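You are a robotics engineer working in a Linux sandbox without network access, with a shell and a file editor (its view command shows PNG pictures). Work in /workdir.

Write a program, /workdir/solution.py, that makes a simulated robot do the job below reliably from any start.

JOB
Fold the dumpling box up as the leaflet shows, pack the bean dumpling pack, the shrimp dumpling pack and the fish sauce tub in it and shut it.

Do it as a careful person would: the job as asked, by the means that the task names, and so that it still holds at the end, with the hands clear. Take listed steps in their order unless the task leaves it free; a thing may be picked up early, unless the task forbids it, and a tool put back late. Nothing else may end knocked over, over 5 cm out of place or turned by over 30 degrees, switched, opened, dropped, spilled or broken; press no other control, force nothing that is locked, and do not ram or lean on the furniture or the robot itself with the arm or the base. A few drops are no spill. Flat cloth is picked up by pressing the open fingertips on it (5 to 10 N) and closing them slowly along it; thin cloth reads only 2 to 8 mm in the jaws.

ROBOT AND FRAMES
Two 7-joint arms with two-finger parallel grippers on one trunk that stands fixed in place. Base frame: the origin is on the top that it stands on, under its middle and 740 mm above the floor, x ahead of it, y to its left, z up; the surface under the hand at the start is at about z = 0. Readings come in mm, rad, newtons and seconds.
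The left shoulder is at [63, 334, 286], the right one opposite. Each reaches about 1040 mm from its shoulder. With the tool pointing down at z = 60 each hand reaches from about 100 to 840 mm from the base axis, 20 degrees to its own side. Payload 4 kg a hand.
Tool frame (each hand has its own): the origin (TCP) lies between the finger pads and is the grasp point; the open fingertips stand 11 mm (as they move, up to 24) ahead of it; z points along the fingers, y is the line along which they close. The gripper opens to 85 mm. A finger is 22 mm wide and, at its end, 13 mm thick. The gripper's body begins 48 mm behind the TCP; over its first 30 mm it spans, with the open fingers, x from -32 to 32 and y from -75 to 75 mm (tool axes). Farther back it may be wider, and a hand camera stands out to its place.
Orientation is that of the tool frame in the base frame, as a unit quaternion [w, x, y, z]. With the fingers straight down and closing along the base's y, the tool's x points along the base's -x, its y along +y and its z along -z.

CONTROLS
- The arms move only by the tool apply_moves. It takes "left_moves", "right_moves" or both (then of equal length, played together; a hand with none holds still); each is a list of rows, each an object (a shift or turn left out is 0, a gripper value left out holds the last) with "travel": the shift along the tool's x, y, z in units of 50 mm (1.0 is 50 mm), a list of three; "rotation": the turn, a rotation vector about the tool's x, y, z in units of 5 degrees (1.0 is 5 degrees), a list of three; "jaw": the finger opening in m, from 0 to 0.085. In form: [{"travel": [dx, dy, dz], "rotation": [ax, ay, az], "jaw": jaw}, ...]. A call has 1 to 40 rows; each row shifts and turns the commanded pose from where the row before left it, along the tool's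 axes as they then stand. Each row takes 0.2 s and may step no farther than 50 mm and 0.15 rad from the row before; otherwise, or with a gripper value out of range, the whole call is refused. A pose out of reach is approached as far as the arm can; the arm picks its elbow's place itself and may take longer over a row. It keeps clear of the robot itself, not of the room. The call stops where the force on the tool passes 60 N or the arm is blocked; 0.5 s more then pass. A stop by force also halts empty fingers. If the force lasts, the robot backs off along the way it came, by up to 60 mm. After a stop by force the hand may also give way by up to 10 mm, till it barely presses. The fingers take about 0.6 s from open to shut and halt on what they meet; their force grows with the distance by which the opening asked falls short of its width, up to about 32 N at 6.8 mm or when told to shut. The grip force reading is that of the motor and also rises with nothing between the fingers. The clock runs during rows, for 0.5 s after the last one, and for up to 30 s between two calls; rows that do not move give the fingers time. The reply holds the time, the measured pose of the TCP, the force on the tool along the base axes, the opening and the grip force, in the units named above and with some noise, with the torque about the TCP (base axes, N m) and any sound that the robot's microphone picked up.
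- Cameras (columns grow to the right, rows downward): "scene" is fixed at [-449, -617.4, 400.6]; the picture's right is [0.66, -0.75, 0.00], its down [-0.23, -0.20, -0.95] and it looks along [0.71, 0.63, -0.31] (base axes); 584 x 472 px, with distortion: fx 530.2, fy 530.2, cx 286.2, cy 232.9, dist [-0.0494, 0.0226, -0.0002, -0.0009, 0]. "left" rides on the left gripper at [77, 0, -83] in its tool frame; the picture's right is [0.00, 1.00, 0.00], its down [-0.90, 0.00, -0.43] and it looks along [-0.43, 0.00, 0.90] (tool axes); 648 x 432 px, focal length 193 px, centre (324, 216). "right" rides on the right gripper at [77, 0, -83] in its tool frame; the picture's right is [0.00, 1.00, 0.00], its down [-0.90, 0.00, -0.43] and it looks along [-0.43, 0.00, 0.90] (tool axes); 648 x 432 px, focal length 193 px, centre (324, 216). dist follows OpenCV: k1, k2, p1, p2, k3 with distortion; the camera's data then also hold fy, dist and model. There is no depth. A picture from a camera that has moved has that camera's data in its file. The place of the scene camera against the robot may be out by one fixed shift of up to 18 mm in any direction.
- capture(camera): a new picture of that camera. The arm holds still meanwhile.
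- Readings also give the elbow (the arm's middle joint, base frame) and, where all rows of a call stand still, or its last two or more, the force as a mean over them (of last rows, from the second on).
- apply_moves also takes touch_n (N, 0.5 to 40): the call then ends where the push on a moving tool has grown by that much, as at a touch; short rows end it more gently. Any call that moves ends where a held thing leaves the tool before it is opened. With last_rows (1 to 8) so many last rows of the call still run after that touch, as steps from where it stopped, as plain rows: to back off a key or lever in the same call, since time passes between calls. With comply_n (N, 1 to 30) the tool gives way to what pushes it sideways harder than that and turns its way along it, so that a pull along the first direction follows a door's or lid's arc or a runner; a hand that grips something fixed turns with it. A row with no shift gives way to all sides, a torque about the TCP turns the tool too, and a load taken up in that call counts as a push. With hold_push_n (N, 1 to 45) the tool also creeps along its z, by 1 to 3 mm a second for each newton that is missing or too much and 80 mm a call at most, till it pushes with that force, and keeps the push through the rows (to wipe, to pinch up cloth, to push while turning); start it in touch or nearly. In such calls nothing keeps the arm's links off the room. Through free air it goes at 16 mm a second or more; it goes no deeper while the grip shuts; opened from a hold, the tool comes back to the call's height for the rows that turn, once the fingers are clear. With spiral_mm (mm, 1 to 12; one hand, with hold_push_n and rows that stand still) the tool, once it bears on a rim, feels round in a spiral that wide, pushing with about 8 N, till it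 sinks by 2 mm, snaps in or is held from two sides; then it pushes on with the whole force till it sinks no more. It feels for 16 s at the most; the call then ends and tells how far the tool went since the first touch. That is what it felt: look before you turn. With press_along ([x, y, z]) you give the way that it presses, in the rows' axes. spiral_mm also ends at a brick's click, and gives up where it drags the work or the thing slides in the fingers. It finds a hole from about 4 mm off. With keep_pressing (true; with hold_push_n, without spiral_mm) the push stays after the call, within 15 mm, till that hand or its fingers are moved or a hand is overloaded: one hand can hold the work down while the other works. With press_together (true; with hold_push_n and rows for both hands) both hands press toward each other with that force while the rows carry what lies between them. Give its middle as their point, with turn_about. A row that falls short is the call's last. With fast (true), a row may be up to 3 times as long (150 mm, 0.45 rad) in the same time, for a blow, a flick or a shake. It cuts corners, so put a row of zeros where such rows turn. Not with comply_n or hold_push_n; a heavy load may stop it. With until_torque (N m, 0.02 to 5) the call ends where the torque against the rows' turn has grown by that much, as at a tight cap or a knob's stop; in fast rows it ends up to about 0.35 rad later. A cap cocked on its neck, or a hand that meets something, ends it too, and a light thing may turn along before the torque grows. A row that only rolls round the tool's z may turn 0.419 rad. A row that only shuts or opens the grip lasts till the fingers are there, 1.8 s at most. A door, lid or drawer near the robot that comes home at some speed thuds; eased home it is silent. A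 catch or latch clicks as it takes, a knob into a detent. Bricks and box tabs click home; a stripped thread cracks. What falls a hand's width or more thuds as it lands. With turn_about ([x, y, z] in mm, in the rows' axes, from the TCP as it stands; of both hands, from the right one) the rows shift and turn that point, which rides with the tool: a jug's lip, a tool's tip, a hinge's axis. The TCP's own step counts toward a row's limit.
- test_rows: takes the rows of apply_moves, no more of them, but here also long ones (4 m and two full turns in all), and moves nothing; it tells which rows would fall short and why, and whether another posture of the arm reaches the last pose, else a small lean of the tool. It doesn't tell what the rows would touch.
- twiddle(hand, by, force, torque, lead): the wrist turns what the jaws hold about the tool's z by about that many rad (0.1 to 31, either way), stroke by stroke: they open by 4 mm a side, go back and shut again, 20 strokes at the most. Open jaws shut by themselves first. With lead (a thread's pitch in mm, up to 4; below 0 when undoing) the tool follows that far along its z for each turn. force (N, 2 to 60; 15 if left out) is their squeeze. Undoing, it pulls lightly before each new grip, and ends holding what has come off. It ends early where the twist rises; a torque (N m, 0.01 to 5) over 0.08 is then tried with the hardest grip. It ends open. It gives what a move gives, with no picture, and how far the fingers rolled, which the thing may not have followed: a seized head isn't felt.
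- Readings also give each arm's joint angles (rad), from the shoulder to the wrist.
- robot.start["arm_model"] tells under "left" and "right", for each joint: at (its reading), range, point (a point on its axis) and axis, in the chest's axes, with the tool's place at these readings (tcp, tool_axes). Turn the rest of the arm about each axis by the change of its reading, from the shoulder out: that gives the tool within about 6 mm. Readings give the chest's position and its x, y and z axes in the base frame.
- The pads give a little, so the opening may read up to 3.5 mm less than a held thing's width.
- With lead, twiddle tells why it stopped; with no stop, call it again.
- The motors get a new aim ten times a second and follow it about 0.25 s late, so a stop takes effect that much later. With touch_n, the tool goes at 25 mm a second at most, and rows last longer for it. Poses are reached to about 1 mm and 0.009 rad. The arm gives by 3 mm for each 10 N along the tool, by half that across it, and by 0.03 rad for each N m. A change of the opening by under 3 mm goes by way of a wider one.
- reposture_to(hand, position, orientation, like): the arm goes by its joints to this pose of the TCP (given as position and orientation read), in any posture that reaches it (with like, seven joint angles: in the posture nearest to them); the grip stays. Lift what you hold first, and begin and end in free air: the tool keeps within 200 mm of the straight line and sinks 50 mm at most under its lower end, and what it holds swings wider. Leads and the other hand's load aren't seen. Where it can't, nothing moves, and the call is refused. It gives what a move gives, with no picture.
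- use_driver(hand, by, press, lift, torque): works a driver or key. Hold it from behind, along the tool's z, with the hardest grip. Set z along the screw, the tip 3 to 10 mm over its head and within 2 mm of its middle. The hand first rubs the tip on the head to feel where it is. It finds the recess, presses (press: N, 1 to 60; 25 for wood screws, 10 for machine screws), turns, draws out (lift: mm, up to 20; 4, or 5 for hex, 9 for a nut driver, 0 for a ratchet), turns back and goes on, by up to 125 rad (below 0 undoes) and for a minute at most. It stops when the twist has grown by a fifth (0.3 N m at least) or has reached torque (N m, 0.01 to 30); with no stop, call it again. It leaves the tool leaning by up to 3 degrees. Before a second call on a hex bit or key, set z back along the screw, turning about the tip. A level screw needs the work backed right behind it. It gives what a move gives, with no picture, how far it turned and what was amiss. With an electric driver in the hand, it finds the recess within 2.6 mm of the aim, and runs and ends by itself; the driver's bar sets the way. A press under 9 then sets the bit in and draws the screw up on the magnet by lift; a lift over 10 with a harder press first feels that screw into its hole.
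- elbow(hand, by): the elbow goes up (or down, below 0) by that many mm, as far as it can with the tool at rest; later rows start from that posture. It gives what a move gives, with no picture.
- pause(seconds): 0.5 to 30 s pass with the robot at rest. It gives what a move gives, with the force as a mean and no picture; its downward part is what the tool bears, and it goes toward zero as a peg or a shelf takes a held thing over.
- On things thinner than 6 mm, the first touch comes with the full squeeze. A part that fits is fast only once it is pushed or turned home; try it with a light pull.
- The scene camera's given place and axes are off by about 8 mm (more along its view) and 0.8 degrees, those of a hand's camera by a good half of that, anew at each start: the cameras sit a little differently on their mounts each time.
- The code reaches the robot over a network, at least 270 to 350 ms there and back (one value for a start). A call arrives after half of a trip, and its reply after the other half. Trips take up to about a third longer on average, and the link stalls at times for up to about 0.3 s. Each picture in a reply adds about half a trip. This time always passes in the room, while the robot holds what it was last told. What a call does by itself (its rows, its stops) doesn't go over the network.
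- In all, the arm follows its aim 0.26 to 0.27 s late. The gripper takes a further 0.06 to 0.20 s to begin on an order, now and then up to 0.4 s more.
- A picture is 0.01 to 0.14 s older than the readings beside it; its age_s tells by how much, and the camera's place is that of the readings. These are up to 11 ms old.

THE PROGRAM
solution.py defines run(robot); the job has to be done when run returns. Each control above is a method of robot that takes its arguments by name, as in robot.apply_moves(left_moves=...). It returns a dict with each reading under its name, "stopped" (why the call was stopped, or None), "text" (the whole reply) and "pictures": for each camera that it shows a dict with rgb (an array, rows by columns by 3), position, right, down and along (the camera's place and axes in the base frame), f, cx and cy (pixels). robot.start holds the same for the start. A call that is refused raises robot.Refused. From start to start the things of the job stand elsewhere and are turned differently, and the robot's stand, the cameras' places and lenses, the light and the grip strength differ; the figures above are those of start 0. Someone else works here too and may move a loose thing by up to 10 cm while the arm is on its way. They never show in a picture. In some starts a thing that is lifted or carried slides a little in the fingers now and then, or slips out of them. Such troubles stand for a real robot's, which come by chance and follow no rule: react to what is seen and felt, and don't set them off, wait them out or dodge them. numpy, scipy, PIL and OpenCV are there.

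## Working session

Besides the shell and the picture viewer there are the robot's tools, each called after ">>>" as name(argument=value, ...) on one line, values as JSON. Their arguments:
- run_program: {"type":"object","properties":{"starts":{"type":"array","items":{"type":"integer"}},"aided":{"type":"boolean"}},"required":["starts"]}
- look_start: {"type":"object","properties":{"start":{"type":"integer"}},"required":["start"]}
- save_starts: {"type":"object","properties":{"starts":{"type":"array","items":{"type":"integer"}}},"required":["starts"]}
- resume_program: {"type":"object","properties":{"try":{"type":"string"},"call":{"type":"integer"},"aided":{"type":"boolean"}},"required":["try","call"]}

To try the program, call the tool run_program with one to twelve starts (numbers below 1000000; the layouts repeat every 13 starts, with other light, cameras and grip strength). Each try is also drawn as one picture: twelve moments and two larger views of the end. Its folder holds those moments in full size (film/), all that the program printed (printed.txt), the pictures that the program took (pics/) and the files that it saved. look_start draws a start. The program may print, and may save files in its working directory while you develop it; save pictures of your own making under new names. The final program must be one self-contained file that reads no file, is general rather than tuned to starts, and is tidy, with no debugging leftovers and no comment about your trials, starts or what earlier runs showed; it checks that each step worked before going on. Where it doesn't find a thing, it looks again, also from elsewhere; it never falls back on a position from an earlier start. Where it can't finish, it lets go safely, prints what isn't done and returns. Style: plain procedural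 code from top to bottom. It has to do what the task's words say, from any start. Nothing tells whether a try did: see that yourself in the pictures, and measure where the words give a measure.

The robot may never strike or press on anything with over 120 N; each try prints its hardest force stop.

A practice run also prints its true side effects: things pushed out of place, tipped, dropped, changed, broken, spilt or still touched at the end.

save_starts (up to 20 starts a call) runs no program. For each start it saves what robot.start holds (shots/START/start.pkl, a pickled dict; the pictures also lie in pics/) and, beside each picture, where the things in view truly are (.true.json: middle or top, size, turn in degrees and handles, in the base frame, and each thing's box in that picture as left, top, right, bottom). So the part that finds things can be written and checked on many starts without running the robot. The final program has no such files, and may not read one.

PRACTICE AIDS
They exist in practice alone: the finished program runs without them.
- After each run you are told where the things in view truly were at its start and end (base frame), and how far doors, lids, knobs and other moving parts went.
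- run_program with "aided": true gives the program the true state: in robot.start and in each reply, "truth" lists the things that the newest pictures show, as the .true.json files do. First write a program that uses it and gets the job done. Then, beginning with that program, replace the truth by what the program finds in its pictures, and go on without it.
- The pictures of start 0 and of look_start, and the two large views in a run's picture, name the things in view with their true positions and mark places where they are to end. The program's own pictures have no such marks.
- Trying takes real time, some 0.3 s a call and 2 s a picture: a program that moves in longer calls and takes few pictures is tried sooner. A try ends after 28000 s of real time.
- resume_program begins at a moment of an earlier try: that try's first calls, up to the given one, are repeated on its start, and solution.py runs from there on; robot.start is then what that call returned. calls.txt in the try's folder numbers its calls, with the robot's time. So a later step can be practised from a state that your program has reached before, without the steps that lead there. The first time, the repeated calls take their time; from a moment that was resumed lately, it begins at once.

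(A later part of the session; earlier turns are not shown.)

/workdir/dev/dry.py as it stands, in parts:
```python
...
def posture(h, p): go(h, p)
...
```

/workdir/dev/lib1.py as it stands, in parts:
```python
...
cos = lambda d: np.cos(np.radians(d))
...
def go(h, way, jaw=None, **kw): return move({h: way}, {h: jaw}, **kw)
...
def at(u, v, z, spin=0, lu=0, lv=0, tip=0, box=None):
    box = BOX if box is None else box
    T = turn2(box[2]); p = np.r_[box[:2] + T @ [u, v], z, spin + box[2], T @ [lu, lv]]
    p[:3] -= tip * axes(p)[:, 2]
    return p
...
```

```bash
cd /workdir && ls && cat dev/lib1.py
```

```text
dev
pics
runs
shots
solution.py
start0
tmp
import numpy as np, cv2, pickle
from scipy.spatial.transform import Rotation as Rot
np.set_printoptions(precision=1, suppress=True, linewidth=170)
HANDS = ('left', 'right')
DOWN = np.diag([-1.0, 1.0, -1.0])
WALL = 500
S = {}; AIM = {}; JAW = {}; BOX = np.zeros(3)
sin = lambda d: np.sin(np.radians(d))
cos = lambda d: np.cos(np.radians(d))
A = lambda *a: np.array(a, float)
def turn2(d): return np.array([[cos(d), -sin(d)], [sin(d), cos(d)]])
def axes(p):
    return Rot.from_rotvec(np.radians([-p[5], p[4], 0])).as_matrix() @ Rot.from_rotvec(np.radians([0, 0, p[3]])).as_matrix() @ DOWN
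def measured(h):
    q = S['r'][h + '_orientation']; R = Rot.from_quat([*q[1:], q[0]]).as_matrix()
    up = -R[:, 2]; s = np.hypot(up[0], up[1])
    lean = up[:2] / max(s, 1e-9) * np.degrees(np.arctan2(s, up[2]))
    M = Rot.from_rotvec(np.radians([lean[1], -lean[0], 0])).as_matrix() @ R @ DOWN
    spin = np.degrees(np.arctan2(M[1, 0], M[0, 0])); q = np.degrees(S['r'][h + '_joint angles'])
    near = AIM[h][3] if h in AIM else (180 - q[6] - q[0] + q[2] if h == 'left' else q[6] + q[0] - q[2] - 180)
    return np.r_[S['r'][h + '_position'], near + (spin - near + 180) % 360 - 180, lean]
def force(h): return np.array(S['r'].get(h + '_mean force') or S['r'][h + '_wrist_force'], float)
def init(robot):
    S['robot'] = robot; S['r'] = robot.start
    if 'left_position' not in robot.start: S['r'] = robot.pause(seconds=0.5)
    for h in HANDS: AIM[h] = measured(h); JAW[h] = S['r'][h + '_finger_gap']
def row(a, b):
    R = axes(a)
    return {'travel': (R.T @ (b[:3] - a[:3]) / 50).tolist(), 'rotation': (np.degrees(Rot.from_matrix(R.T @ axes(b)).as_rotvec()) / 5).tolist()}
def move(ways, jaw={}, step=40, settle=1, **kw):
    ways = {h: np.vstack([AIM[h], w]) for h, w in ways.items()}
    rows = {h: [] for h in ways}; ends = {h: [] for h in ways}
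    for i in range(len(next(iter(ways.values()))) - 1):
        n = int(np.ceil(max(max(np.linalg.norm(w[i+1, :3] - w[i, :3]) / step, np.linalg.norm(w[i+1, 3:] - w[i, 3:]) / 8, 1) for w in ways.values())))
        for h, w in ways.items():
            ps = np.linspace(w[i], w[i+1], n + 1)
            rows[h] += [row(a, b) for a, b in zip(ps, ps[1:])]; ends[h] += list(ps[1:])
    for h in ways:
        rows[h] += [{} for _ in range(settle)]; ends[h] += [ends[h][-1]] * settle
        if jaw.get(h) is not None: rows[h][0]['jaw'] = jaw[h] / 1000; JAW[h] = jaw[h]
    for h in ways:
        w = np.array([e[:3] - 310 * axes(e)[:, 2] for e in ends[h]]); d = np.linalg.norm(w - [60, 330 if h == 'left' else -330, 286], axis=1)
        if w[:, 0].max() > WALL - 58 or d.min() < 262 or d.max() > 730:
            print('WRIST', h, ways[h][-1], 'x %.0f d %.0f..%.0f' % (w[:, 0].max(), d.min(), d.max()))
            if w[:, 0].max() > WALL - 50: raise SystemExit
    for i in range(0, len(rows[h]), 40):
        r = S['r'] = S['robot'].apply_moves(**{h + '_moves': rows[h][i:i+40] for h in ways}, **kw)
        for h in ways: AIM[h] = ends[h][i:i+40][-1].copy()
        if 'out of reach' in r['text'] or 'leant' in r['text']:
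            print('SHORT', {h: w[-1] for h, w in ways.items()}, note()); snap('scene', 'short'); raise SystemExit
        if r['stopped'] or 'hold_push_n' in kw:
            for h in ways: AIM[h][:3] = measured(h)[:3]
            if r['stopped'] and 'touch_n' not in kw: print('STOP', {h: w[-1] for h, w in ways.items()}, r['stopped'], note()); snap('scene', 'stop'); raise SystemExit
            break
    return r
def go(h, way, jaw=None, **kw): return move({h: way}, {h: jaw}, **kw)
def shift(h, x=0, y=0, z=0, **kw): return go(h, AIM[h] + [x, y, z, 0, 0, 0], **kw)
def grip(h, jaw): return go(h, AIM[h], jaw=jaw, settle=4)
def elbow_up(h):
    if abs(S['r'][h + '_joint angles'][2]) > 0.3: S['r'] = S['robot'].elbow(hand=h, by=300); sync(h)
def sync(h): AIM[h] = measured(h)
def at(u, v, z, spin=0, lu=0, lv=0, tip=0, box=None):
    box = BOX if box is None else box
    T = turn2(box[2]); p = np.r_[box[:2] + T @ [u, v], z, spin + box[2], T @ [lu, lv]]
    p[:3] -= tip * axes(p)[:, 2]
    return p
def local(p): return np.r_[turn2(-BOX[2]) @ (p[:2] - BOX[:2]), p[2]]
def posture(h, p):
    side = 1 if h == 'left' else -1
    w = p[:3] - 310 * axes(p)[:, 2] - [60, 330 * side, 286]; az = np.degrees(np.arctan2(w[1], w[0]))
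    like = [-side * np.radians(az), 0.4, 0, 1.8, 0, 0.9, np.pi - side * np.radians(p[3] - az)]
    q = Rot.from_matrix(axes(p)).as_quat()
    S['r'] = S['robot'].reposture_to(hand=h, position=p[:3].tolist(), orientation=[q[3], *q[:3]], like=like)
    AIM[h] = p.copy(); sync(h)
def bear(h, d, n, first=0, most=8):
    d = np.r_[d, 0, 0, 0]; k = 3.0 if abs(d[2]) > 0.5 else 1.7; gone = 0; s = first
    for _ in range(6):
        go(h, AIM[h] + d * s, step=5, settle=3); gone += s
        f = -force(h) @ d[:3]
        if abs(f - n) < 0.5 + 0.2 * n or gone >= most: break
        s = min(np.clip((n - f) / k, -4, 4) + (0.7 if f < 0.8 else 0), most - gone)
    return f
def press(h, p, n=20):
    go(h, p + [0, 0, 12, 0, 0, 0], jaw=0, settle=2); sync(h)
    go(h, p, step=6, settle=0); bear(h, A(0, 0, -1), n, n / 3, 14)
def unpress(h, up=30):
    shift(h, z=up, settle=2); sync(h)
def easy(p):
    while np.linalg.norm(p[:3] - 310 * axes(p)[:, 2] - [60, 330, 286]) < 290: p = p + [0, 0, 0, 0, 1, 0]
    return p
# ---- dev only
def note(): return [l[:70] for l in S['r']['text'].split('\n') if not l.startswith(('left_', 'right_', 'chest', 'clock', 'left joints', 'right joints', 'hardest', 'stops so'))] or ''
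def things(): return {t['name'].replace('dumpling box ', ''): t for t in S['r'].get('truth', [])}
def show(tag, *hs):
    T = things()
    ab = lambda n: ''.join(w[0] for w in n.split())
    b = T.get('dumpling box')
    print('%s t%.0f' % (tag, S['r']['clock']), ' '.join('%s=%.0f' % (ab(n), t['now']) for n, t in sorted(T.items()) if abs(t.get('now', 0)) > 1), b and (b['centre'], b['yaw'] + 90, b['tilt']),
          *['| %s %s e%s F%s g%.1f q%s' % (h[0], local(measured(h)), measured(h)[:3] - AIM[h][:3], force(h), S['r'][h + '_finger_gap'], np.round(np.array(S['r'][h + '_joint angles'])[[2, 3, 6]], 1)) for h in hs], note())
def snap(cam, name=None):
    r = S['robot'].capture(camera=cam)
    if name: pickle.dump((r, S['r']), open(name + '.pkl', 'wb'))
    if 'truth' in r: S['r'] = dict(S['r'], truth=r['truth'])
    return r
def true_box():
    T = things(); b = T['dumpling box']; yaw = b['yaw'] + 90
    BOX[:] = b['centre'][0], b['centre'][1], (yaw + 180) % 360 - 180
```

```bash
cd /workdir && cat dev/st1.py dev/st2.py dev/mk.sh dev/dry.py dev/m.py
```

```text
def lift_flat(h, hinge, out, length, spin, last, lean=0):
    hinge, out = A(*hinge), A(*out); side = A(-out[1], out[0]) * lean; z = abs(11 * sin(lean)) * 1.1; extra = 0
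    def P(th, push=0, dz=0, r=length): return at(*(hinge + out * (r * cos(th) + 11 - push + extra)), z + r * sin(th) + dz, spin, *side, tip=24)
    go(h, P(0, -7, 10), settle=2); sync(h); go(h, P(0, -7), step=5, settle=0)
    f = bear(h, A(0, 0, -1), 2.5, 0.5); z += AIM[h][2] - P(0)[2]
    go(h, P(0, 0), step=4, settle=0)
    d = np.r_[-turn2(BOX[2]) @ out, 0]; f2 = bear(h, d, 7.5, 3.5, 10); extra = -(AIM[h] - P(0, 4))[:3] @ d
    show(' edge %.1f %.1f z%.1f x%.1f' % (f, f2, z, extra), h)
    go(h, [P(t, 4) for t in range(5, 31, 5)], step=6); show(' s1')
    go(h, [P(30, -15), P(0, -8, 1), P(8, 3, -0.11 * length)], step=10, settle=0)
    go(h, [P(t, 3, -0.135 * length) for t in range(10, 65, 5)], step=6); show(' s2', h)
    go(h, [P(t, 0, 1, 0.75 * length) for t in np.linspace(80, last, 9)], step=8, settle=2); show(' over', h)
    return P
def start():
    for h in HANDS:
        p = AIM[h].copy(); p[0] = 330; p[2] = 300
        p[1] = min(p[1], -120) if h == 'right' else p[1]
        go(h, p)
    posture('right', A(260, -100, 280, -180, 0, 0)); posture('left', A(350, 330, 260, 180, 0, 0)); show('start', 'left', 'right')
def drag(goal):
    go('right', A(220, 60, 200, -180, 0, 0), jaw=85); snap('right'); snap('scene')
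    for i in range(4):
        true_box(); e = goal - BOX
        if np.hypot(*e[:2]) < 6 and abs(e[2]) < 2: break
        go('right', at(90, 0, 30, -180), settle=2); sync('right')
        go('right', at(90, 0, 13, -180), step=6, settle=0); bear('right', A(0, 0, -1), 3, 1)
        go('right', at(90, 0, AIM['right'][2], -180, box=goal + 0.15 * e), step=25, settle=2); show('drag', 'right')
        unpress('right', 20)
    shift('right', z=80)
def phase1():
    true_box()
    posture('right', at(-20, -40, 130, 0))
    go('right', at(-140, 0, 70), jaw=30)
    go('left', at(100, 20, 80, 180, 20), jaw=0)
    press('left', at(28, 10, 6, 180, 25, tip=24))
    P = lift_flat('right', (-53.5, 0), (-1, 0), 68, 0, 146)
    go('right', [P(t, 0, 6, 55) for t in (130, 110, 90)] + [P(90, -15, 40)], step=15); show('front', 'right')
    unpress('left'); true_box()
    go('left', at(110, 60, 60, 180, 20, 10))
    go('right', at(0, -120, 150, 0)); posture('right', at(60, -140, 150, -270)); go('right', at(82, -150, 60, -270), jaw=0)
    press('left', at(92, 40, 6, 180, 20, 10, tip=24))
    P = lift_flat('right', (80, -83.3), (0, -1), 48, -270, 180)
    go('right', [P(t, 0, 4, 36) for t in (160, 135, 110, 90)] + [P(90, -15, 40)], step=15); show('rear', 'right')
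    unpress('left', 70); true_box()
    go('left', [at(95, 150, 100, 270, 20), at(90, 150, 60, 270, 20)])
    go('right', at(85, -35, 100, -270, 0, -8))
    press('right', at(85, -30, 3, -270, 0, -8, tip=24))
    P = lift_flat('left', (76, 83.3), (0, 1), 48, 270, 180, -20)
    go('left', [P(t, 0, 4, 36) for t in (160, 135, 110, 90)] + [P(90, -15, 40)], step=15); show('lear', 'left')
    unpress('right', 90); true_box()

def phase2(Y=300):
    true_box()
    go('left', [at(90, 110, 130, 180, 15), at(30, 70, 150, 270, 24)], jaw=85)
    go('right', [at(90, -70, 120, -180, 15), at(112, -80, 74, -180, 28)], jaw=30)
    go('right', at(91, -81.5, 32, -180, 28), settle=2); grip('right', 0); show('ear', 'right'); true_box()
    go('left', at(-20, 45, 105, 270, 30)); go('left', at(-47, 45, 52, 270, 30), settle=2)
    go('left', at(-53.5 + 56 * sin(30), 45, 1 + 56 * cos(30), 270, 30), jaw=0, settle=5); show('pinch', 'left'); true_box()
    b0 = BOX.copy(); L, R = [], []
    for a in np.arange(5, 76, 5):
        b = A(min(WALL - 62 - 235 * cos(a), b0[0] + 4 * a), b0[1] + (Y - b0[1]) * np.clip((a - 15) / 50, 0, 1), b0[2] * max(0, 1 - a / 40))
        q = turn2(a) @ A(37.5, 31) + [53.5, 1]
        lean = 30 * np.clip((WALL - 62 - 235 * cos(75) - b[0]) / (WALL - 62 - 235 * cos(75) - b0[0]), 0, 1)
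        R.append(at(q[0], -81.5, q[1], -180, 28 - a, box=b)); L.append(at(-53.5 + 56 * sin(lean), 45, 1 + 56 * cos(lean), 270, lean, box=b))
    for i, j in ((0, 5), (5, 10), (10, 15)):
        move({'left': L[i:j], 'right': R[i:j]}, step=10); show('carry', 'left', 'right')
    BOX[:] = b
    grip('right', 25); show('open')
    go('right', [at(q[0] - 45, -85, q[1] + 60, -180, -40), at(-110, -130, 160, -180, -15)]); show('away', 'right')
    BOX[0] = WALL - 53.5 - 12
    go('left', at(-53.5, 45, 57, 270), step=8); show('near', 'left')
    go('left', at(-30, 45, 57, 270), step=2, touch_n=6); show('home', 'left'); snap('right', 'a'); snap('scene', 'b')
#!/bin/bash
# usage: dev/mk.sh "body of run"
cd /workdir; cat dev/lib1.py dev/st?.py > solution.py
printf 'def run(robot):\n    init(robot)\n    %s\n' "$1" >> solution.py
python3 -c "import ast;ast.parse(open('/workdir/solution.py').read())"
"""dry run: python3 dev/dry.py "body" -> prints moves with small clearance"""
import sys, glob, inspect
exec(open('/workdir/dev/lib1.py').read())
for f in sorted(glob.glob('/workdir/dev/st?.py')): exec(compile(open(f).read(), f[-6:], 'exec'))
def boxes(j):
    a = 24 - 13 * (j / 85) ** 2.3
    return [(-11, 11, j/2+13, a-38, a), (-14, 14, j/2+30, -48, a-38), (-20, 20, 63+12*j/85, -95, -48), (35, 97, 20, -115, -68), (0, 78, 46, -195, -160)]
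CYL = [(38, -150, -72), (45, -345, -150)]
def cloud(j):
    P = []
    for x0, x1, y, z0, z1 in boxes(j):
        P += [(x, yy, z) for x in np.linspace(x0, x1, 4) for yy in np.linspace(-y, y, 9) for z in np.linspace(z0, z1, 4)]
    for r, z0, z1 in CYL: P += [(r*cos(t), r*sin(t), z) for t in range(0, 360, 20) for z in np.arange(z0, z1+1, 19.5)]
    return np.array(P)
def dist(P, j):
    D = []
    for x0, x1, y, z0, z1 in boxes(j):
        q = np.abs(P - [(x0+x1)/2, 0, (z0+z1)/2]) - [(x1-x0)/2, y, (z1-z0)/2]; D.append(np.linalg.norm(np.maximum(q, 0), axis=1) + np.minimum(q.max(1), 0))
    for r, z0, z1 in CYL:
        q = np.c_[np.hypot(P[:, 0], P[:, 1]) - r, np.abs(P[:, 2] - (z0+z1)/2) - (z1-z0)/2]; D.append(np.linalg.norm(np.maximum(q, 0), axis=1) + np.minimum(q.max(1), 0))
    return np.min(D)
LEAF = [285, -18]; LIM = 12
def check(poses):
    out = {}; W = {h: cloud(JAW[h]) @ axes(p).T + p[:3] for h, p in poses.items()}
    out['hands'] = dist((W['left'] - poses['right'][:3]) @ axes(poses['right']), JAW['right'])
    for h, P in W.items():
        p = poses[h]; side = 1 if h == 'left' else -1
        out[h[0]+'-wall'] = WALL - P[:, 0].max()
        out[h[0]+'-col'] = (np.hypot(P[:, 0] - 60, P[:, 1] - 330) - 50).min()
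        out[h[0]+'-mast'] = np.maximum(np.hypot(np.maximum(P[:, 0] - 30, 0), P[:, 1]) - 40, P[:, 2] - 120).min()
        out[h[0]+'-leaf'] = np.max([P[:, 1] - LEAF[1], (LEAF[0] + P[:, 2] * 0.577 - P[:, 0]) * 0.866, P[:, 2] - 265], axis=0).min()
        w = p[:3] - 310 * axes(p)[:, 2] - [60, 330 * side, 286]; az = np.degrees(np.arctan2(w[1], w[0]))
        out[h[0]+'-near'] = np.linalg.norm(w) - 260; out[h[0]+'-far'] = 735 - np.linalg.norm(w)
        out[h[0]+'-j7'] = 190 - abs(side * (p[3] - az) - 180)
        out[h[0]+'-tab'] = P[:, 2].min() + 18
    return out
def move(ways, jaw={}, step=40, settle=1, **kw):
    ways = {h: np.vstack([AIM[h], w]) for h, w in ways.items()}; worst = {}
    for h in ways:
        if jaw.get(h) is not None: JAW[h] = jaw[h]
    for i in range(len(next(iter(ways.values()))) - 1):
        for t in (0.25, 0.5, 0.75, 1):
            for h, w in ways.items(): AIM[h] = w[i] + t * (w[i+1] - w[i])
            for k, v in check(AIM).items():
                if k == 'hands' or k[0] in [h[0] for h in ways]: worst[k] = min(worst.get(k, 1e9), v)
    bad = {k: round(v) for k, v in worst.items() if v < LIM}
    if bad: print([f'{f.filename}:{f.lineno}' for f in inspect.stack() if f.filename.startswith('st')][::-1], bad)
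    return {'stopped': None}
def posture(h, p): go(h, p)
def bear(h, d, n, first=0, most=8): go(h, AIM[h] + np.r_[d, 0, 0, 0] * min(first, 3)); return n
def nop(*a, **k): pass
show = snap = true_box = sync = elbow_up = nop
def force(h): return np.zeros(3)
AIM.update(left=A(350, 330, 260, 180, 0, 0), right=A(260, -100, 280, -180, 0, 0)); JAW.update(left=0, right=85)
exec(sys.argv[1])
import sys; sys.path.insert(0,'/workdir/dev')
from rect import *
import glob
d=glob.glob('/workdir/runs/%03d_*'%int(sys.argv[1]))[0]
names=sys.argv[2].split(',')
ims=[]
for n in names:
    im=load(f'{d}/{n}.pkl')['rgb'][...,::-1].copy()
    im=cv2.resize(im,(648,432)) if im.shape[0]==432 else np.pad(cv2.resize(im,(534,432)),((0,0),(0,114),(0,0)))
    im=(255*(im/255.)**0.7).astype(np.uint8)
    cv2.putText(im,n,(5,22),0,0.8,(0,0,255),2); ims.append(im)
c=3 if len(ims) not in (1,2,4) else min(2,len(ims))
while len(ims)%c: ims.append(ims[0]*0)
cv2.imwrite('/workdir/tmp/a.png',np.vstack([np.hstack(ims[i:i+c]) for i in range(0,len(ims),c)]))
```

View /workdir/start0/pics/000_scene.png

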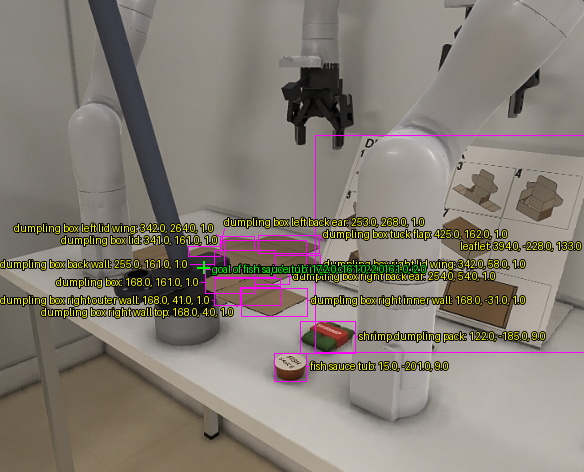

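```bash
cd /workdir && python3 dev/dry.py "BOX[:]=185,136,5; phase1(); phase2()"; tail -30 runs/021_*/printed.txt | cut -c1-220; ls runs; cat dev/rect.py; cat dev/plan.py
```

```text
['st1.py:41'] {'r-leaf': 3}
['st1.py:43', 'st1.py:5'] {'r-leaf': -2}
['st1.py:43', 'st1.py:5'] {'r-leaf': -2}
['st1.py:43', 'st1.py:6'] {'r-leaf': -2}
['st1.py:43', 'st1.py:7'] {'r-leaf': 0}
['st1.py:43', 'st1.py:8'] {'r-leaf': 4}
['st1.py:43', 'st1.py:10'] {'r-leaf': 6}
['st1.py:43', 'st1.py:11'] {'r-leaf': -5}
['st1.py:43', 'st1.py:12'] {'r-leaf': 6}
['st2.py:5'] {'r-wall': -4}
['st2.py:6'] {'r-wall': 1}
['st2.py:7'] {'l-near': 10}
start t17  ([51.0, 160.0, 1.0], 36.0, 0) | l [349.9 329.8 259.5] e[0. 0. 0.] F[-0.1 -0.4 -0.5] g85.2 q[-0.1  2.   0. ] | r [ 260.3 -100.4  280.4] e[ 0.1 -0.1  0. ] F[ 0.9 -0.2  0.3] g85.5 q[-0.4  1.9 -0.9] 
drag t31  ([160.0, 171.0, 1.0], 12.0, 0) | r [ 182.2 -163.5   12.2] e[-0.5  0.9  1.8] F[-1.5  0.7  5.9] g86.1 q[-0.4  1.6 -1.5] 
drag t41  ([186.0, 138.0, 1.0], 6.0, 0) | r [108.9 -57.5  12.7] e[-0.2 -0.5  2.2] F[-0.3  0.   2.9] g85.4 q[-0.4  1.6 -1.5] 
drag t51  ([185.0, 137.0, 1.0], 5.0, 0) | r [89.7 -2.7 12.7] e[0.7 0.4 1.1] F[1.  0.7 2.6] g85.4 q[-0.4  1.6 -1.4] 
drag t60  ([185.0, 136.0, 1.0], 5.0, 0) | r [90.5  0.3 12.7] e[0.2 0.5 1.4] F[ 0.1 -0.1  3. ] g85.4 q[-0.4  1.6 -1.4] 
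 edge 2.1 5.6 z-2.0 x0.5 t92  ([185.0, 136.0, 1.0], 5.0, 0) | r [-132.7   -0.3   23.5] e[-3.7 -0.7  1.5] F[-5.6 -0.5  3.3] g29.9 q[-0.   1.8  1.7] 
 s1 t95 bw=3 fw=20 ([185.0, 136.0, 4.0], 5.0, 3) 
 s2 t100 fw=62 ([185.0, 136.0, 1.0], 5.0, 0) | r [-96.3  -0.4  72.2] e[-0.3 -0.4  0.5] F[-2.1  0.1  1. ] g29.6 q[0.  1.8 1.7] 
 over t104 fw=145 lfe=-6 rfe=-6 ([185.0, 136.0, 1.0], 5.0, 0) | r [-24.2   0.6  53.3] e[-1.6  0.5  1.8] F[-4.9 -2.   4.9] g29.6 q[-0.   1.7  1.9] 
front t107 fw=75 ([185.0, 136.0, 1.0], 5.0, 1) | r [-78.8  -0.7 129.8] e[ 1.3 -0.6 -0.2] F[0.4 0.  0.2] g29.6 q[-0.   1.7  1.8] 
 edge 2.5 6.6 z-0.5 x0.5 t141  ([185.0, 136.0, 1.0], 5.0, 0) | r [  80.4 -143.5   24. ] e[ 0.8 -4.6  0.5] F[ 0.7 -6.6  7.2] g0.0 q[ 0.1  2.  -2.3] 
 s1 t143 rbe=26 ([185.0, 136.0, 1.0], 5.0, 0) 
 s2 t149 rbe=64 ([185.0, 136.0, 1.0], 5.0, 0) | r [  80.8 -116.8   57.3] e[ 0.9 -0.9 -1.3] F[-0.1 -0.3  0.1] g0.0 q[ 0.1  1.9 -2.4] 
 over t152 rbe=172 ([185.0, 136.0, 1.0], 5.0, 0) | r [ 80.2 -61.1  29.8] e[ 0.4 -2.3  5.3] F[-2.1 -6.8 15.4] g0.0 q[ 0.1  1.8 -2.4] 
rear t155 rbe=93 ([185.0, 136.0, 1.0], 5.0, 0) | r [  80.  -111.4  110.7] e[ 0.1 -1.6 -0.8] F[ 0.6 -0.3  0.2] g0.0 q[ 0.2  1.9 -2.4] 
 edge 3.3 9.2 z2.1 x0.9 t182 fw=75 rbe=93 ([185.0, 136.0, 1.0], 5.0, 0) | l [ 85.2 143.   25. ] e[0.6 3.9 0.4] F[0.3 9.3 3. ] g0.0 q[-0.6  2.3  0.8] 
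 s1 t185 fw=75 lbe=29 rbe=93 ([185.0, 136.0, 1.0], 5.0, 0) 
 s2 t190 fw=75 lbe=64 rbe=93 ([185.0, 136.0, 1.0], 5.0, 0) | l [ 85.  116.9  59. ] e[ 0.7  0.8 -0.7] F[-0.1 -0.1  0.3] g0.0 q[-0.7  2.3  0.8] 
STOP {'left': array([263.7, 202.3,  25.6,  95. ,  19.9,   1.7])} stopped in row 11 (left hand): the force on the tool passed its limit at 69 N (the readings are from after the stop) (hand on the other arm); the commanded
002_start0
003_start0
004_start0
005_start0
006_start0
007_start0
008_start0
009_start0
010_start0
011_start0
012_start0
013_start0
014_start0
015_start0
016_start0
017_start0
018_start0
019_start0
020_start4
021_start4
import numpy as np, cv2, pickle
def proj(p, X):
    d = X - p['position']; z = d@p['along']
    return np.stack([p['cx']+p['f']*(d@p['right'])/z, p['cy']+p['f']*(d@p['down'])/z], -1)
def rectify(p, o, ex, ey, w, h, s=2):
    u, v = np.meshgrid(np.arange(int(w*s))/s, np.arange(int(h*s))/s)
    X = np.array(o,float)+u[...,None]*np.array(ex,float)+v[...,None]*np.array(ey,float)
    m = proj(p, X).astype(np.float32)
    return cv2.remap(p['rgb'][...,::-1], m[...,0], m[...,1], cv2.INTER_CUBIC)
def load(f):
    r = pickle.load(open(f,'rb'))
    if isinstance(r,tuple): r=r[0]
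    return list(r['pictures'].values())[0]
import json, numpy as np, cv2, glob
def truth(s):
    T={}
    for f in glob.glob(f'/workdir/shots/{s}/pics/*.true.json'):
        for t in json.load(open(f))['things']: T[t['name']]=t
    return T
half=[(-121.5,0),(-121.5,107),(-110,131),(-55,131),(-53.5,86),(-53.5,225.5),(53.5,225.5),(53.5,86),(55,131),(110,131),(121.5,107),(121.5,78),(135,110),(165,138),(190,138),(226,80),(226,72),(288,72),(288,0)]
OUT=np.array(half+[(u,-v) for u,v in half[::-1]])
def draw(s,sc=0.42):
    T=truth(s); W,H=int(1100*sc),int(700*sc)
    im=np.full((H,W,3),255,np.uint8)
    P=lambda p:np.round(np.stack([(550-np.array(p)[...,1])*sc,(560-np.array(p)[...,0])*sc],-1)).astype(np.int32)
    for x in range(-100,600,100): cv2.line(im,tuple(P((x,600))),tuple(P((x,-600))),(225,225,225))
    for y in range(-500,600,100): cv2.line(im,tuple(P((-200,y))),tuple(P((600,y))),(225,225,225))
    for c,r in (((60,330),50),((60,-330),50),((-10,0),50)): cv2.circle(im,tuple(P(c)),int(r*sc),(90,90,90),-1)
    def R(a): a=np.radians(a); return np.array([[np.cos(a),-np.sin(a)],[np.sin(a),np.cos(a)]])
    for n,t in T.items():
        if n=='dumpling box': cv2.polylines(im,[P(OUT@R(t['yaw']+90).T+t['centre'][:2])],True,(30,80,140),1)
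        elif 'size' in t and 'centre' in t:
            a,b=t['size'][:2]; q=np.array([(a,b),(a,-b),(-a,-b),(-a,b)])/2
            cv2.polylines(im,[P(q@R(t['yaw']).T+t['centre'][:2])],True,(0,140,0) if 'pack' in n else (200,0,0),1)
    cv2.putText(im,str(s),(5,20),0,0.7,(0,0,255),2)
    return im
if __name__=='__main__':
    ims=[draw(s) for s in range(13)]+[draw(0)*0]*2
    cv2.imwrite('/workdir/tmp/a.png',np.vstack([np.hstack(ims[i:i+3]) for i in range(0,15,3)]))
```

```bash
cd /workdir && python3 - <<'E'
import re
s=open('dev/st1.py').read()
s=s.replace("posture('right', at(60, -140, 150, -270)); go('right', at(82, -150, 60, -270), jaw=0)","posture('right', at(40, -140, 150, -270, -15)); go('right', at(70, -150, 60, -270, -15), jaw=0)")
s=s.replace("48, -270, 180)","48, -270, 180, -15)")
open('dev/st1.py','w').write(s)
s=open('dev/st2.py').read()
s=s.replace("at(112, -80, 74, -180, 28)","at(106, -80, 76, -180, 20)").replace("at(91, -81.5, 32, -180, 28)","at(91, -81.5, 32, -180, 22)").replace("28 - a","22 - a").replace("np.arange(5, 76, 5)","np.linspace(4, 69, 15)").replace("cos(75)","cos(69)").replace("at(30, 70, 150, 270, 24)","at(30, 65, 150, 270, 26)")
open('dev/st2.py','w').write(s)
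E
python3 dev/dry.py "BOX[:]=185,136,5; phase1(); phase2()"; dev/mk.sh "start(); drag(A(185,136,5)); phase1(); phase2()"
```

```text
['st1.py:43', 'st1.py:5'] {'r-leaf': 3}
['st1.py:43', 'st1.py:5'] {'r-leaf': 2}
['st1.py:43', 'st1.py:6'] {'r-leaf': 2}
['st1.py:43', 'st1.py:7'] {'r-leaf': 4}
['st1.py:43', 'st1.py:8'] {'r-leaf': 9}
['st1.py:43', 'st1.py:10'] {'r-leaf': 11}
['st1.py:43', 'st1.py:11'] {'r-leaf': 0}
['st1.py:43', 'st1.py:12'] {'r-leaf': 11}
['st2.py:7'] {'l-near': 10}
['st2.py:16'] {'l-near': 4}
['st2.py:16'] {'l-near': -6}
```

>>> run_program(starts=[0], aided=true)

```text
start 0: the program ran to its end; ended at 227 s after 97 calls; force stops 0; side effects: order box front is still touched; picture: runs/022_start0/film.png
truly, at the start (base frame, mm): dumpling box middle [168.0, 161.0, 1.0], turned -90.0 degrees; bean dumpling pack middle [183.0, -280.0, 9.0], turned 75.0 degrees; dumpling box inside top [172.0, 161.0, 2.0], turned -90.0 degrees; shrimp dumpling pack middle [122.0, -185.0, 9.0], turned 179.0 degrees; fish sauce tub middle [15.0, -201.0, 9.0], turned -102.0 degrees; dumpling box right lid wing middle [342.0, 58.0, 1.0], turned to 0.0 degrees (shut 90.0, open 0.0); leaflet middle [394.0, -228.0, 133.0], turned -89.0 degrees; dumpling box right back ear middle [254.0, 54.0, 1.0], turned to 0.0 degrees (shut 90.0, open 0.0); dumpling box lid middle [341.0, 161.0, 1.0], turned to -0.0 degrees (shut 90.0, open 0.0); dumpling box tuck flap middle [425.0, 162.0, 1.0], turned to -0.0 degrees (shut 90.0, open 0.0); dumpling box back wall middle [255.0, 161.0, 1.0], turned to -0.0 degrees (shut 90.0, open 0.0); dumpling box right outer wall middle [168.0, 41.0, 1.0], turned to -0.0 degrees (shut 90.0, open 0.0); dumpling box right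 wall top middle [168.0, 4.0, 1.0], turned to 0.0 degrees (shut 90.0, open 0.0); dumpling box right inner wall middle [168.0, -31.0, 1.0], turned to 0.0 degrees (shut 90.0, open 0.0); dumpling box left lid wing middle [342.0, 264.0, 1.0], turned to 0.0 degrees (shut 90.0, open 0.0); dumpling box left back ear middle [253.0, 268.0, 1.0], turned to 0.0 degrees (shut 90.0, open 0.0)
truly, at the end (base frame, mm): dumpling box middle [449.0, 302.0, 28.0], turned -90.0 degrees; bean dumpling pack middle [183.0, -280.0, 9.0], turned 75.0 degrees; dumpling box inside top [452.0, 302.0, 31.0], turned -90.0 degrees; shrimp dumpling pack middle [122.0, -185.0, 9.0], turned 179.0 degrees; fish sauce tub middle [15.0, -201.0, 9.0], turned -102.0 degrees; dumpling box front wall middle [403.0, 302.0, 34.0], turned to 121.3 degrees (shut 90.0, open 0.0); dumpling box left front ear middle [403.0, 409.0, 33.0], turned to -0.8 degrees (shut 90.0, open 0.0); dumpling box left back ear middle [473.0, 385.0, 89.0], turned to 91.9 degrees (shut 90.0, open 0.0); dumpling box left outer wall middle [449.0, 422.0, 29.0], turned to 0.6 degrees (shut 90.0, open 0.0); dumpling box back wall middle [497.0, 302.0, 90.0], turned to 55.6 degrees (shut 90.0, open 0.0); dumpling box left wall top middle [449.0, 459.0, 29.0], turned to -0.0 degrees (shut 90.0, open 0.0); dumpling box right back ear middle [473.0, 219.0, 90.0], turned to 90.6 degrees (shut 90.0, open 0.0); dumpling box right front ear middle [403.0, 195.0, 33.0], turned to -0.8 degrees (shut 90.0, open 0.0); dumpling box left inner wall middle [448.0, 494.0, 29.0], turned to -0.0 degrees (shut 90.0, open 0.0); dumpling box lid middle [499.0, 302.0, 176.0], turned to 3.5 degrees (shut 90.0, open 0.0); dumpling box left lid wing middle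 [499.0, 406.0, 177.0], turned to 0.2 degrees (shut 90.0, open 0.0)
truly, parts that move: dumpling box right lid wing turns from 90 (shut) to 0 (open) degrees: 0 at the start, 0 to 0.2 on the way, 0.2 at the end; dumpling box right back ear turns from 90 (shut) to 0 (open) degrees: 0 at the start, 0 to 172 on the way, 90.6 at the end; dumpling box lid turns from 90 (shut) to 0 (open) degrees: -0 at the start, -0 to 6.2 on the way, 3.5 at the end; dumpling box tuck flap turns from 90 (shut) to 0 (open) degrees: -0 at the start, -0 to -0 on the way, -0 at the end; dumpling box back wall turns from 90 (shut) to 0 (open) degrees: -0 at the start, -0.1 to 68 on the way, 55.6 at the end; dumpling box right outer wall turns from 90 (shut) to 0 (open) degrees: -0 at the start, -0 to 0.1 on the way, 0.1 at the end; dumpling box right wall top turns from 90 (shut) to 0 (open) degrees: 0 at the start, 0 to 0 on the way, -0 at the end; dumpling box right inner wall turns from 90 (shut) to 0 (open) degrees: 0 at the start, 0 to 0 on the way, -0 at the end
, 139.0, 1.0], 4.0, 0) | r [ 77.2 -57.9  29.7] e[3.4 1.1 5.8] F[-2.1 -4.  11.1] g0.0 q[ 0.4  1.9 -2.7] 
rear t140 rbe=92 ([186.0, 139.0, 1.0], 4.0, 0) | r [  77.2 -108.2  112.1] e[3.3 1.9 1.2] F[ 0.3 -0.3 -0.3] g0.0 q[ 0.5  2.  -2.6] 
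 edge 2.9 7.9 z4.2 x0.8 t170 rbe=92 ([187.0, 138.0, 1.0], 4.0, 0) | l [ 84.2 142.1  25.1] e[-0.2  2.9 -1.6] F[0.2 8.  0.5] g0.0 q[ 0.1  2.3 -1.5] 
 s1 t173 lbe=31 rbe=92 ([187.0, 138.0, 1.0], 4.0, 0) 
 s2 t178 lbe=64 rbe=92 ([187.0, 138.0, 1.0], 4.0, 0) | l [ 84.2 115.7  60.7] e[-0.  -0.4 -1.1] F[0.  0.6 0.6] g0.0 q[ 0.1  2.3 -1.6] 
 over t181 fw=74 lbe=172 rbe=92 ([187.0, 138.0, 1.0], 4.0, 0) | l [84.8 59.8 29.8] e[0.5 0.7 2.1] F[0.5 4.3 8.5] g0.0 q[ 0.1  2.2 -1.7] 
lear t185 fw=74 lbe=92 rbe=92 ([187.0, 138.0, 1.0], 4.0, 0) | l [ 83.1 109.6 114.5] e[-1.  -0.6 -0.2] F[-0.2 -0.4  1. ] g0.0 q[ 0.2  2.2 -1.7] 
ear t200 fw=74 lbe=92 rbe=90 ([187.0, 143.0, 1.0], 4.0, 0) | r [ 88.1 -77.9  31.3] e[-3.2  3.4 -0.7] F[-0.  -0.1  0. ] g2.1 q[-0.3  1.6 -0.8] 
pinch t205 fw=120 lbe=92 rbe=90 ([187.0, 143.0, 1.0], 4.0, 0) | l [-24.3  43.9  49.9] e[ 1.3 -1.   0.4] F[-1.1  1.2  2.3] g2.3 q[-0.   2.4 -1.7] 
carry t208 bw=22 fw=114 lbe=92 rbe=90 ([222.0, 169.0, 1.0], 2.0, 0) | l [ 7.5 68.  52.8] e[0.9 0.6 0.6] F[ 1.8 -1.4  5.1] g2.3 q[ 0.   2.4 -1.7] | r [107.8 -62.6  42.6] e[-0.8  0.5 -1.4] F[-1.4  1.4  0.1] g2.1 q[-0.1  1.7 -1.1] 
carry t211 bw=44 fw=105 lbe=92 rbe=90 ([275.0, 241.0, 1.0], 0.0, 0) | l [ 57.6 138.2  56.1] e[0.3 0.2 0.8] F[ 0.6 -2.7  4.2] g2.3 q[ 0.1  2.5 -1.5] | r [145.3   5.2  47.7] e[ 0.   0.1 -1.8] F[-1.6  0.1  1. ] g2.1 q[ 0.3  1.6 -1.5] 
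WRIST left [300.3 345.   57.  270.    0.    0. ] x 310 d 254..263
carry t214 bw=68 fw=91 lbe=92 rbe=91 ([353.0, 301.0, 1.0], 0.0, 0) | l [125.9 193.4  57.7] e[-1.2 -0.3  0.7] F[-0.9  0.6  6.9] g2.3 q[ 0.1  2.5 -1.3] | r [209.   61.3  45. ] e[-0.6  0.2 -2.1] F[ 0.  -0.5  2. ] g2.1 q[ 0.6  1.4 -1.8] 
open t216 bw=59 fw=93 lbe=92 rbe=91 ([353.0, 301.0, 3.0], 0.0, 2) 
away t219 bw=58 fw=94 lbe=92 l=6 rbe=91 ([352.0, 301.0, 5.0], 0.0, 4) | r [-111.3 -131.6  157. ] e[-1.3 -1.6 -3. ] F[ 0.4 -0.2 -0.2] g24.8 q[ 0.2  1.5 -1.4] 
WRIST left [381. 345.  57. 270.   0.   0.] x 381 d 261..331
near t222 bw=57 fw=114 lbe=92 l=6 rbe=91 ([428.0, 302.0, 22.0], 0.0, 23) | l [-55.1  45.8  57.5] e[-1.6  0.8  0.5] F[-1.1 -0.3  7.4] g2.3 q[ 0.1  2.3 -1.4] 
home t225 bw=56 fw=121 lbe=92 l=4 rbe=91 ([449.0, 302.0, 28.0], 0.0, 31) | l [-31.2  46.   57.4] e[-1.2  1.   0.4] F[-1.9 -0.6  3.6] g2.3 q[ 0.1  2.2 -1.4]
```

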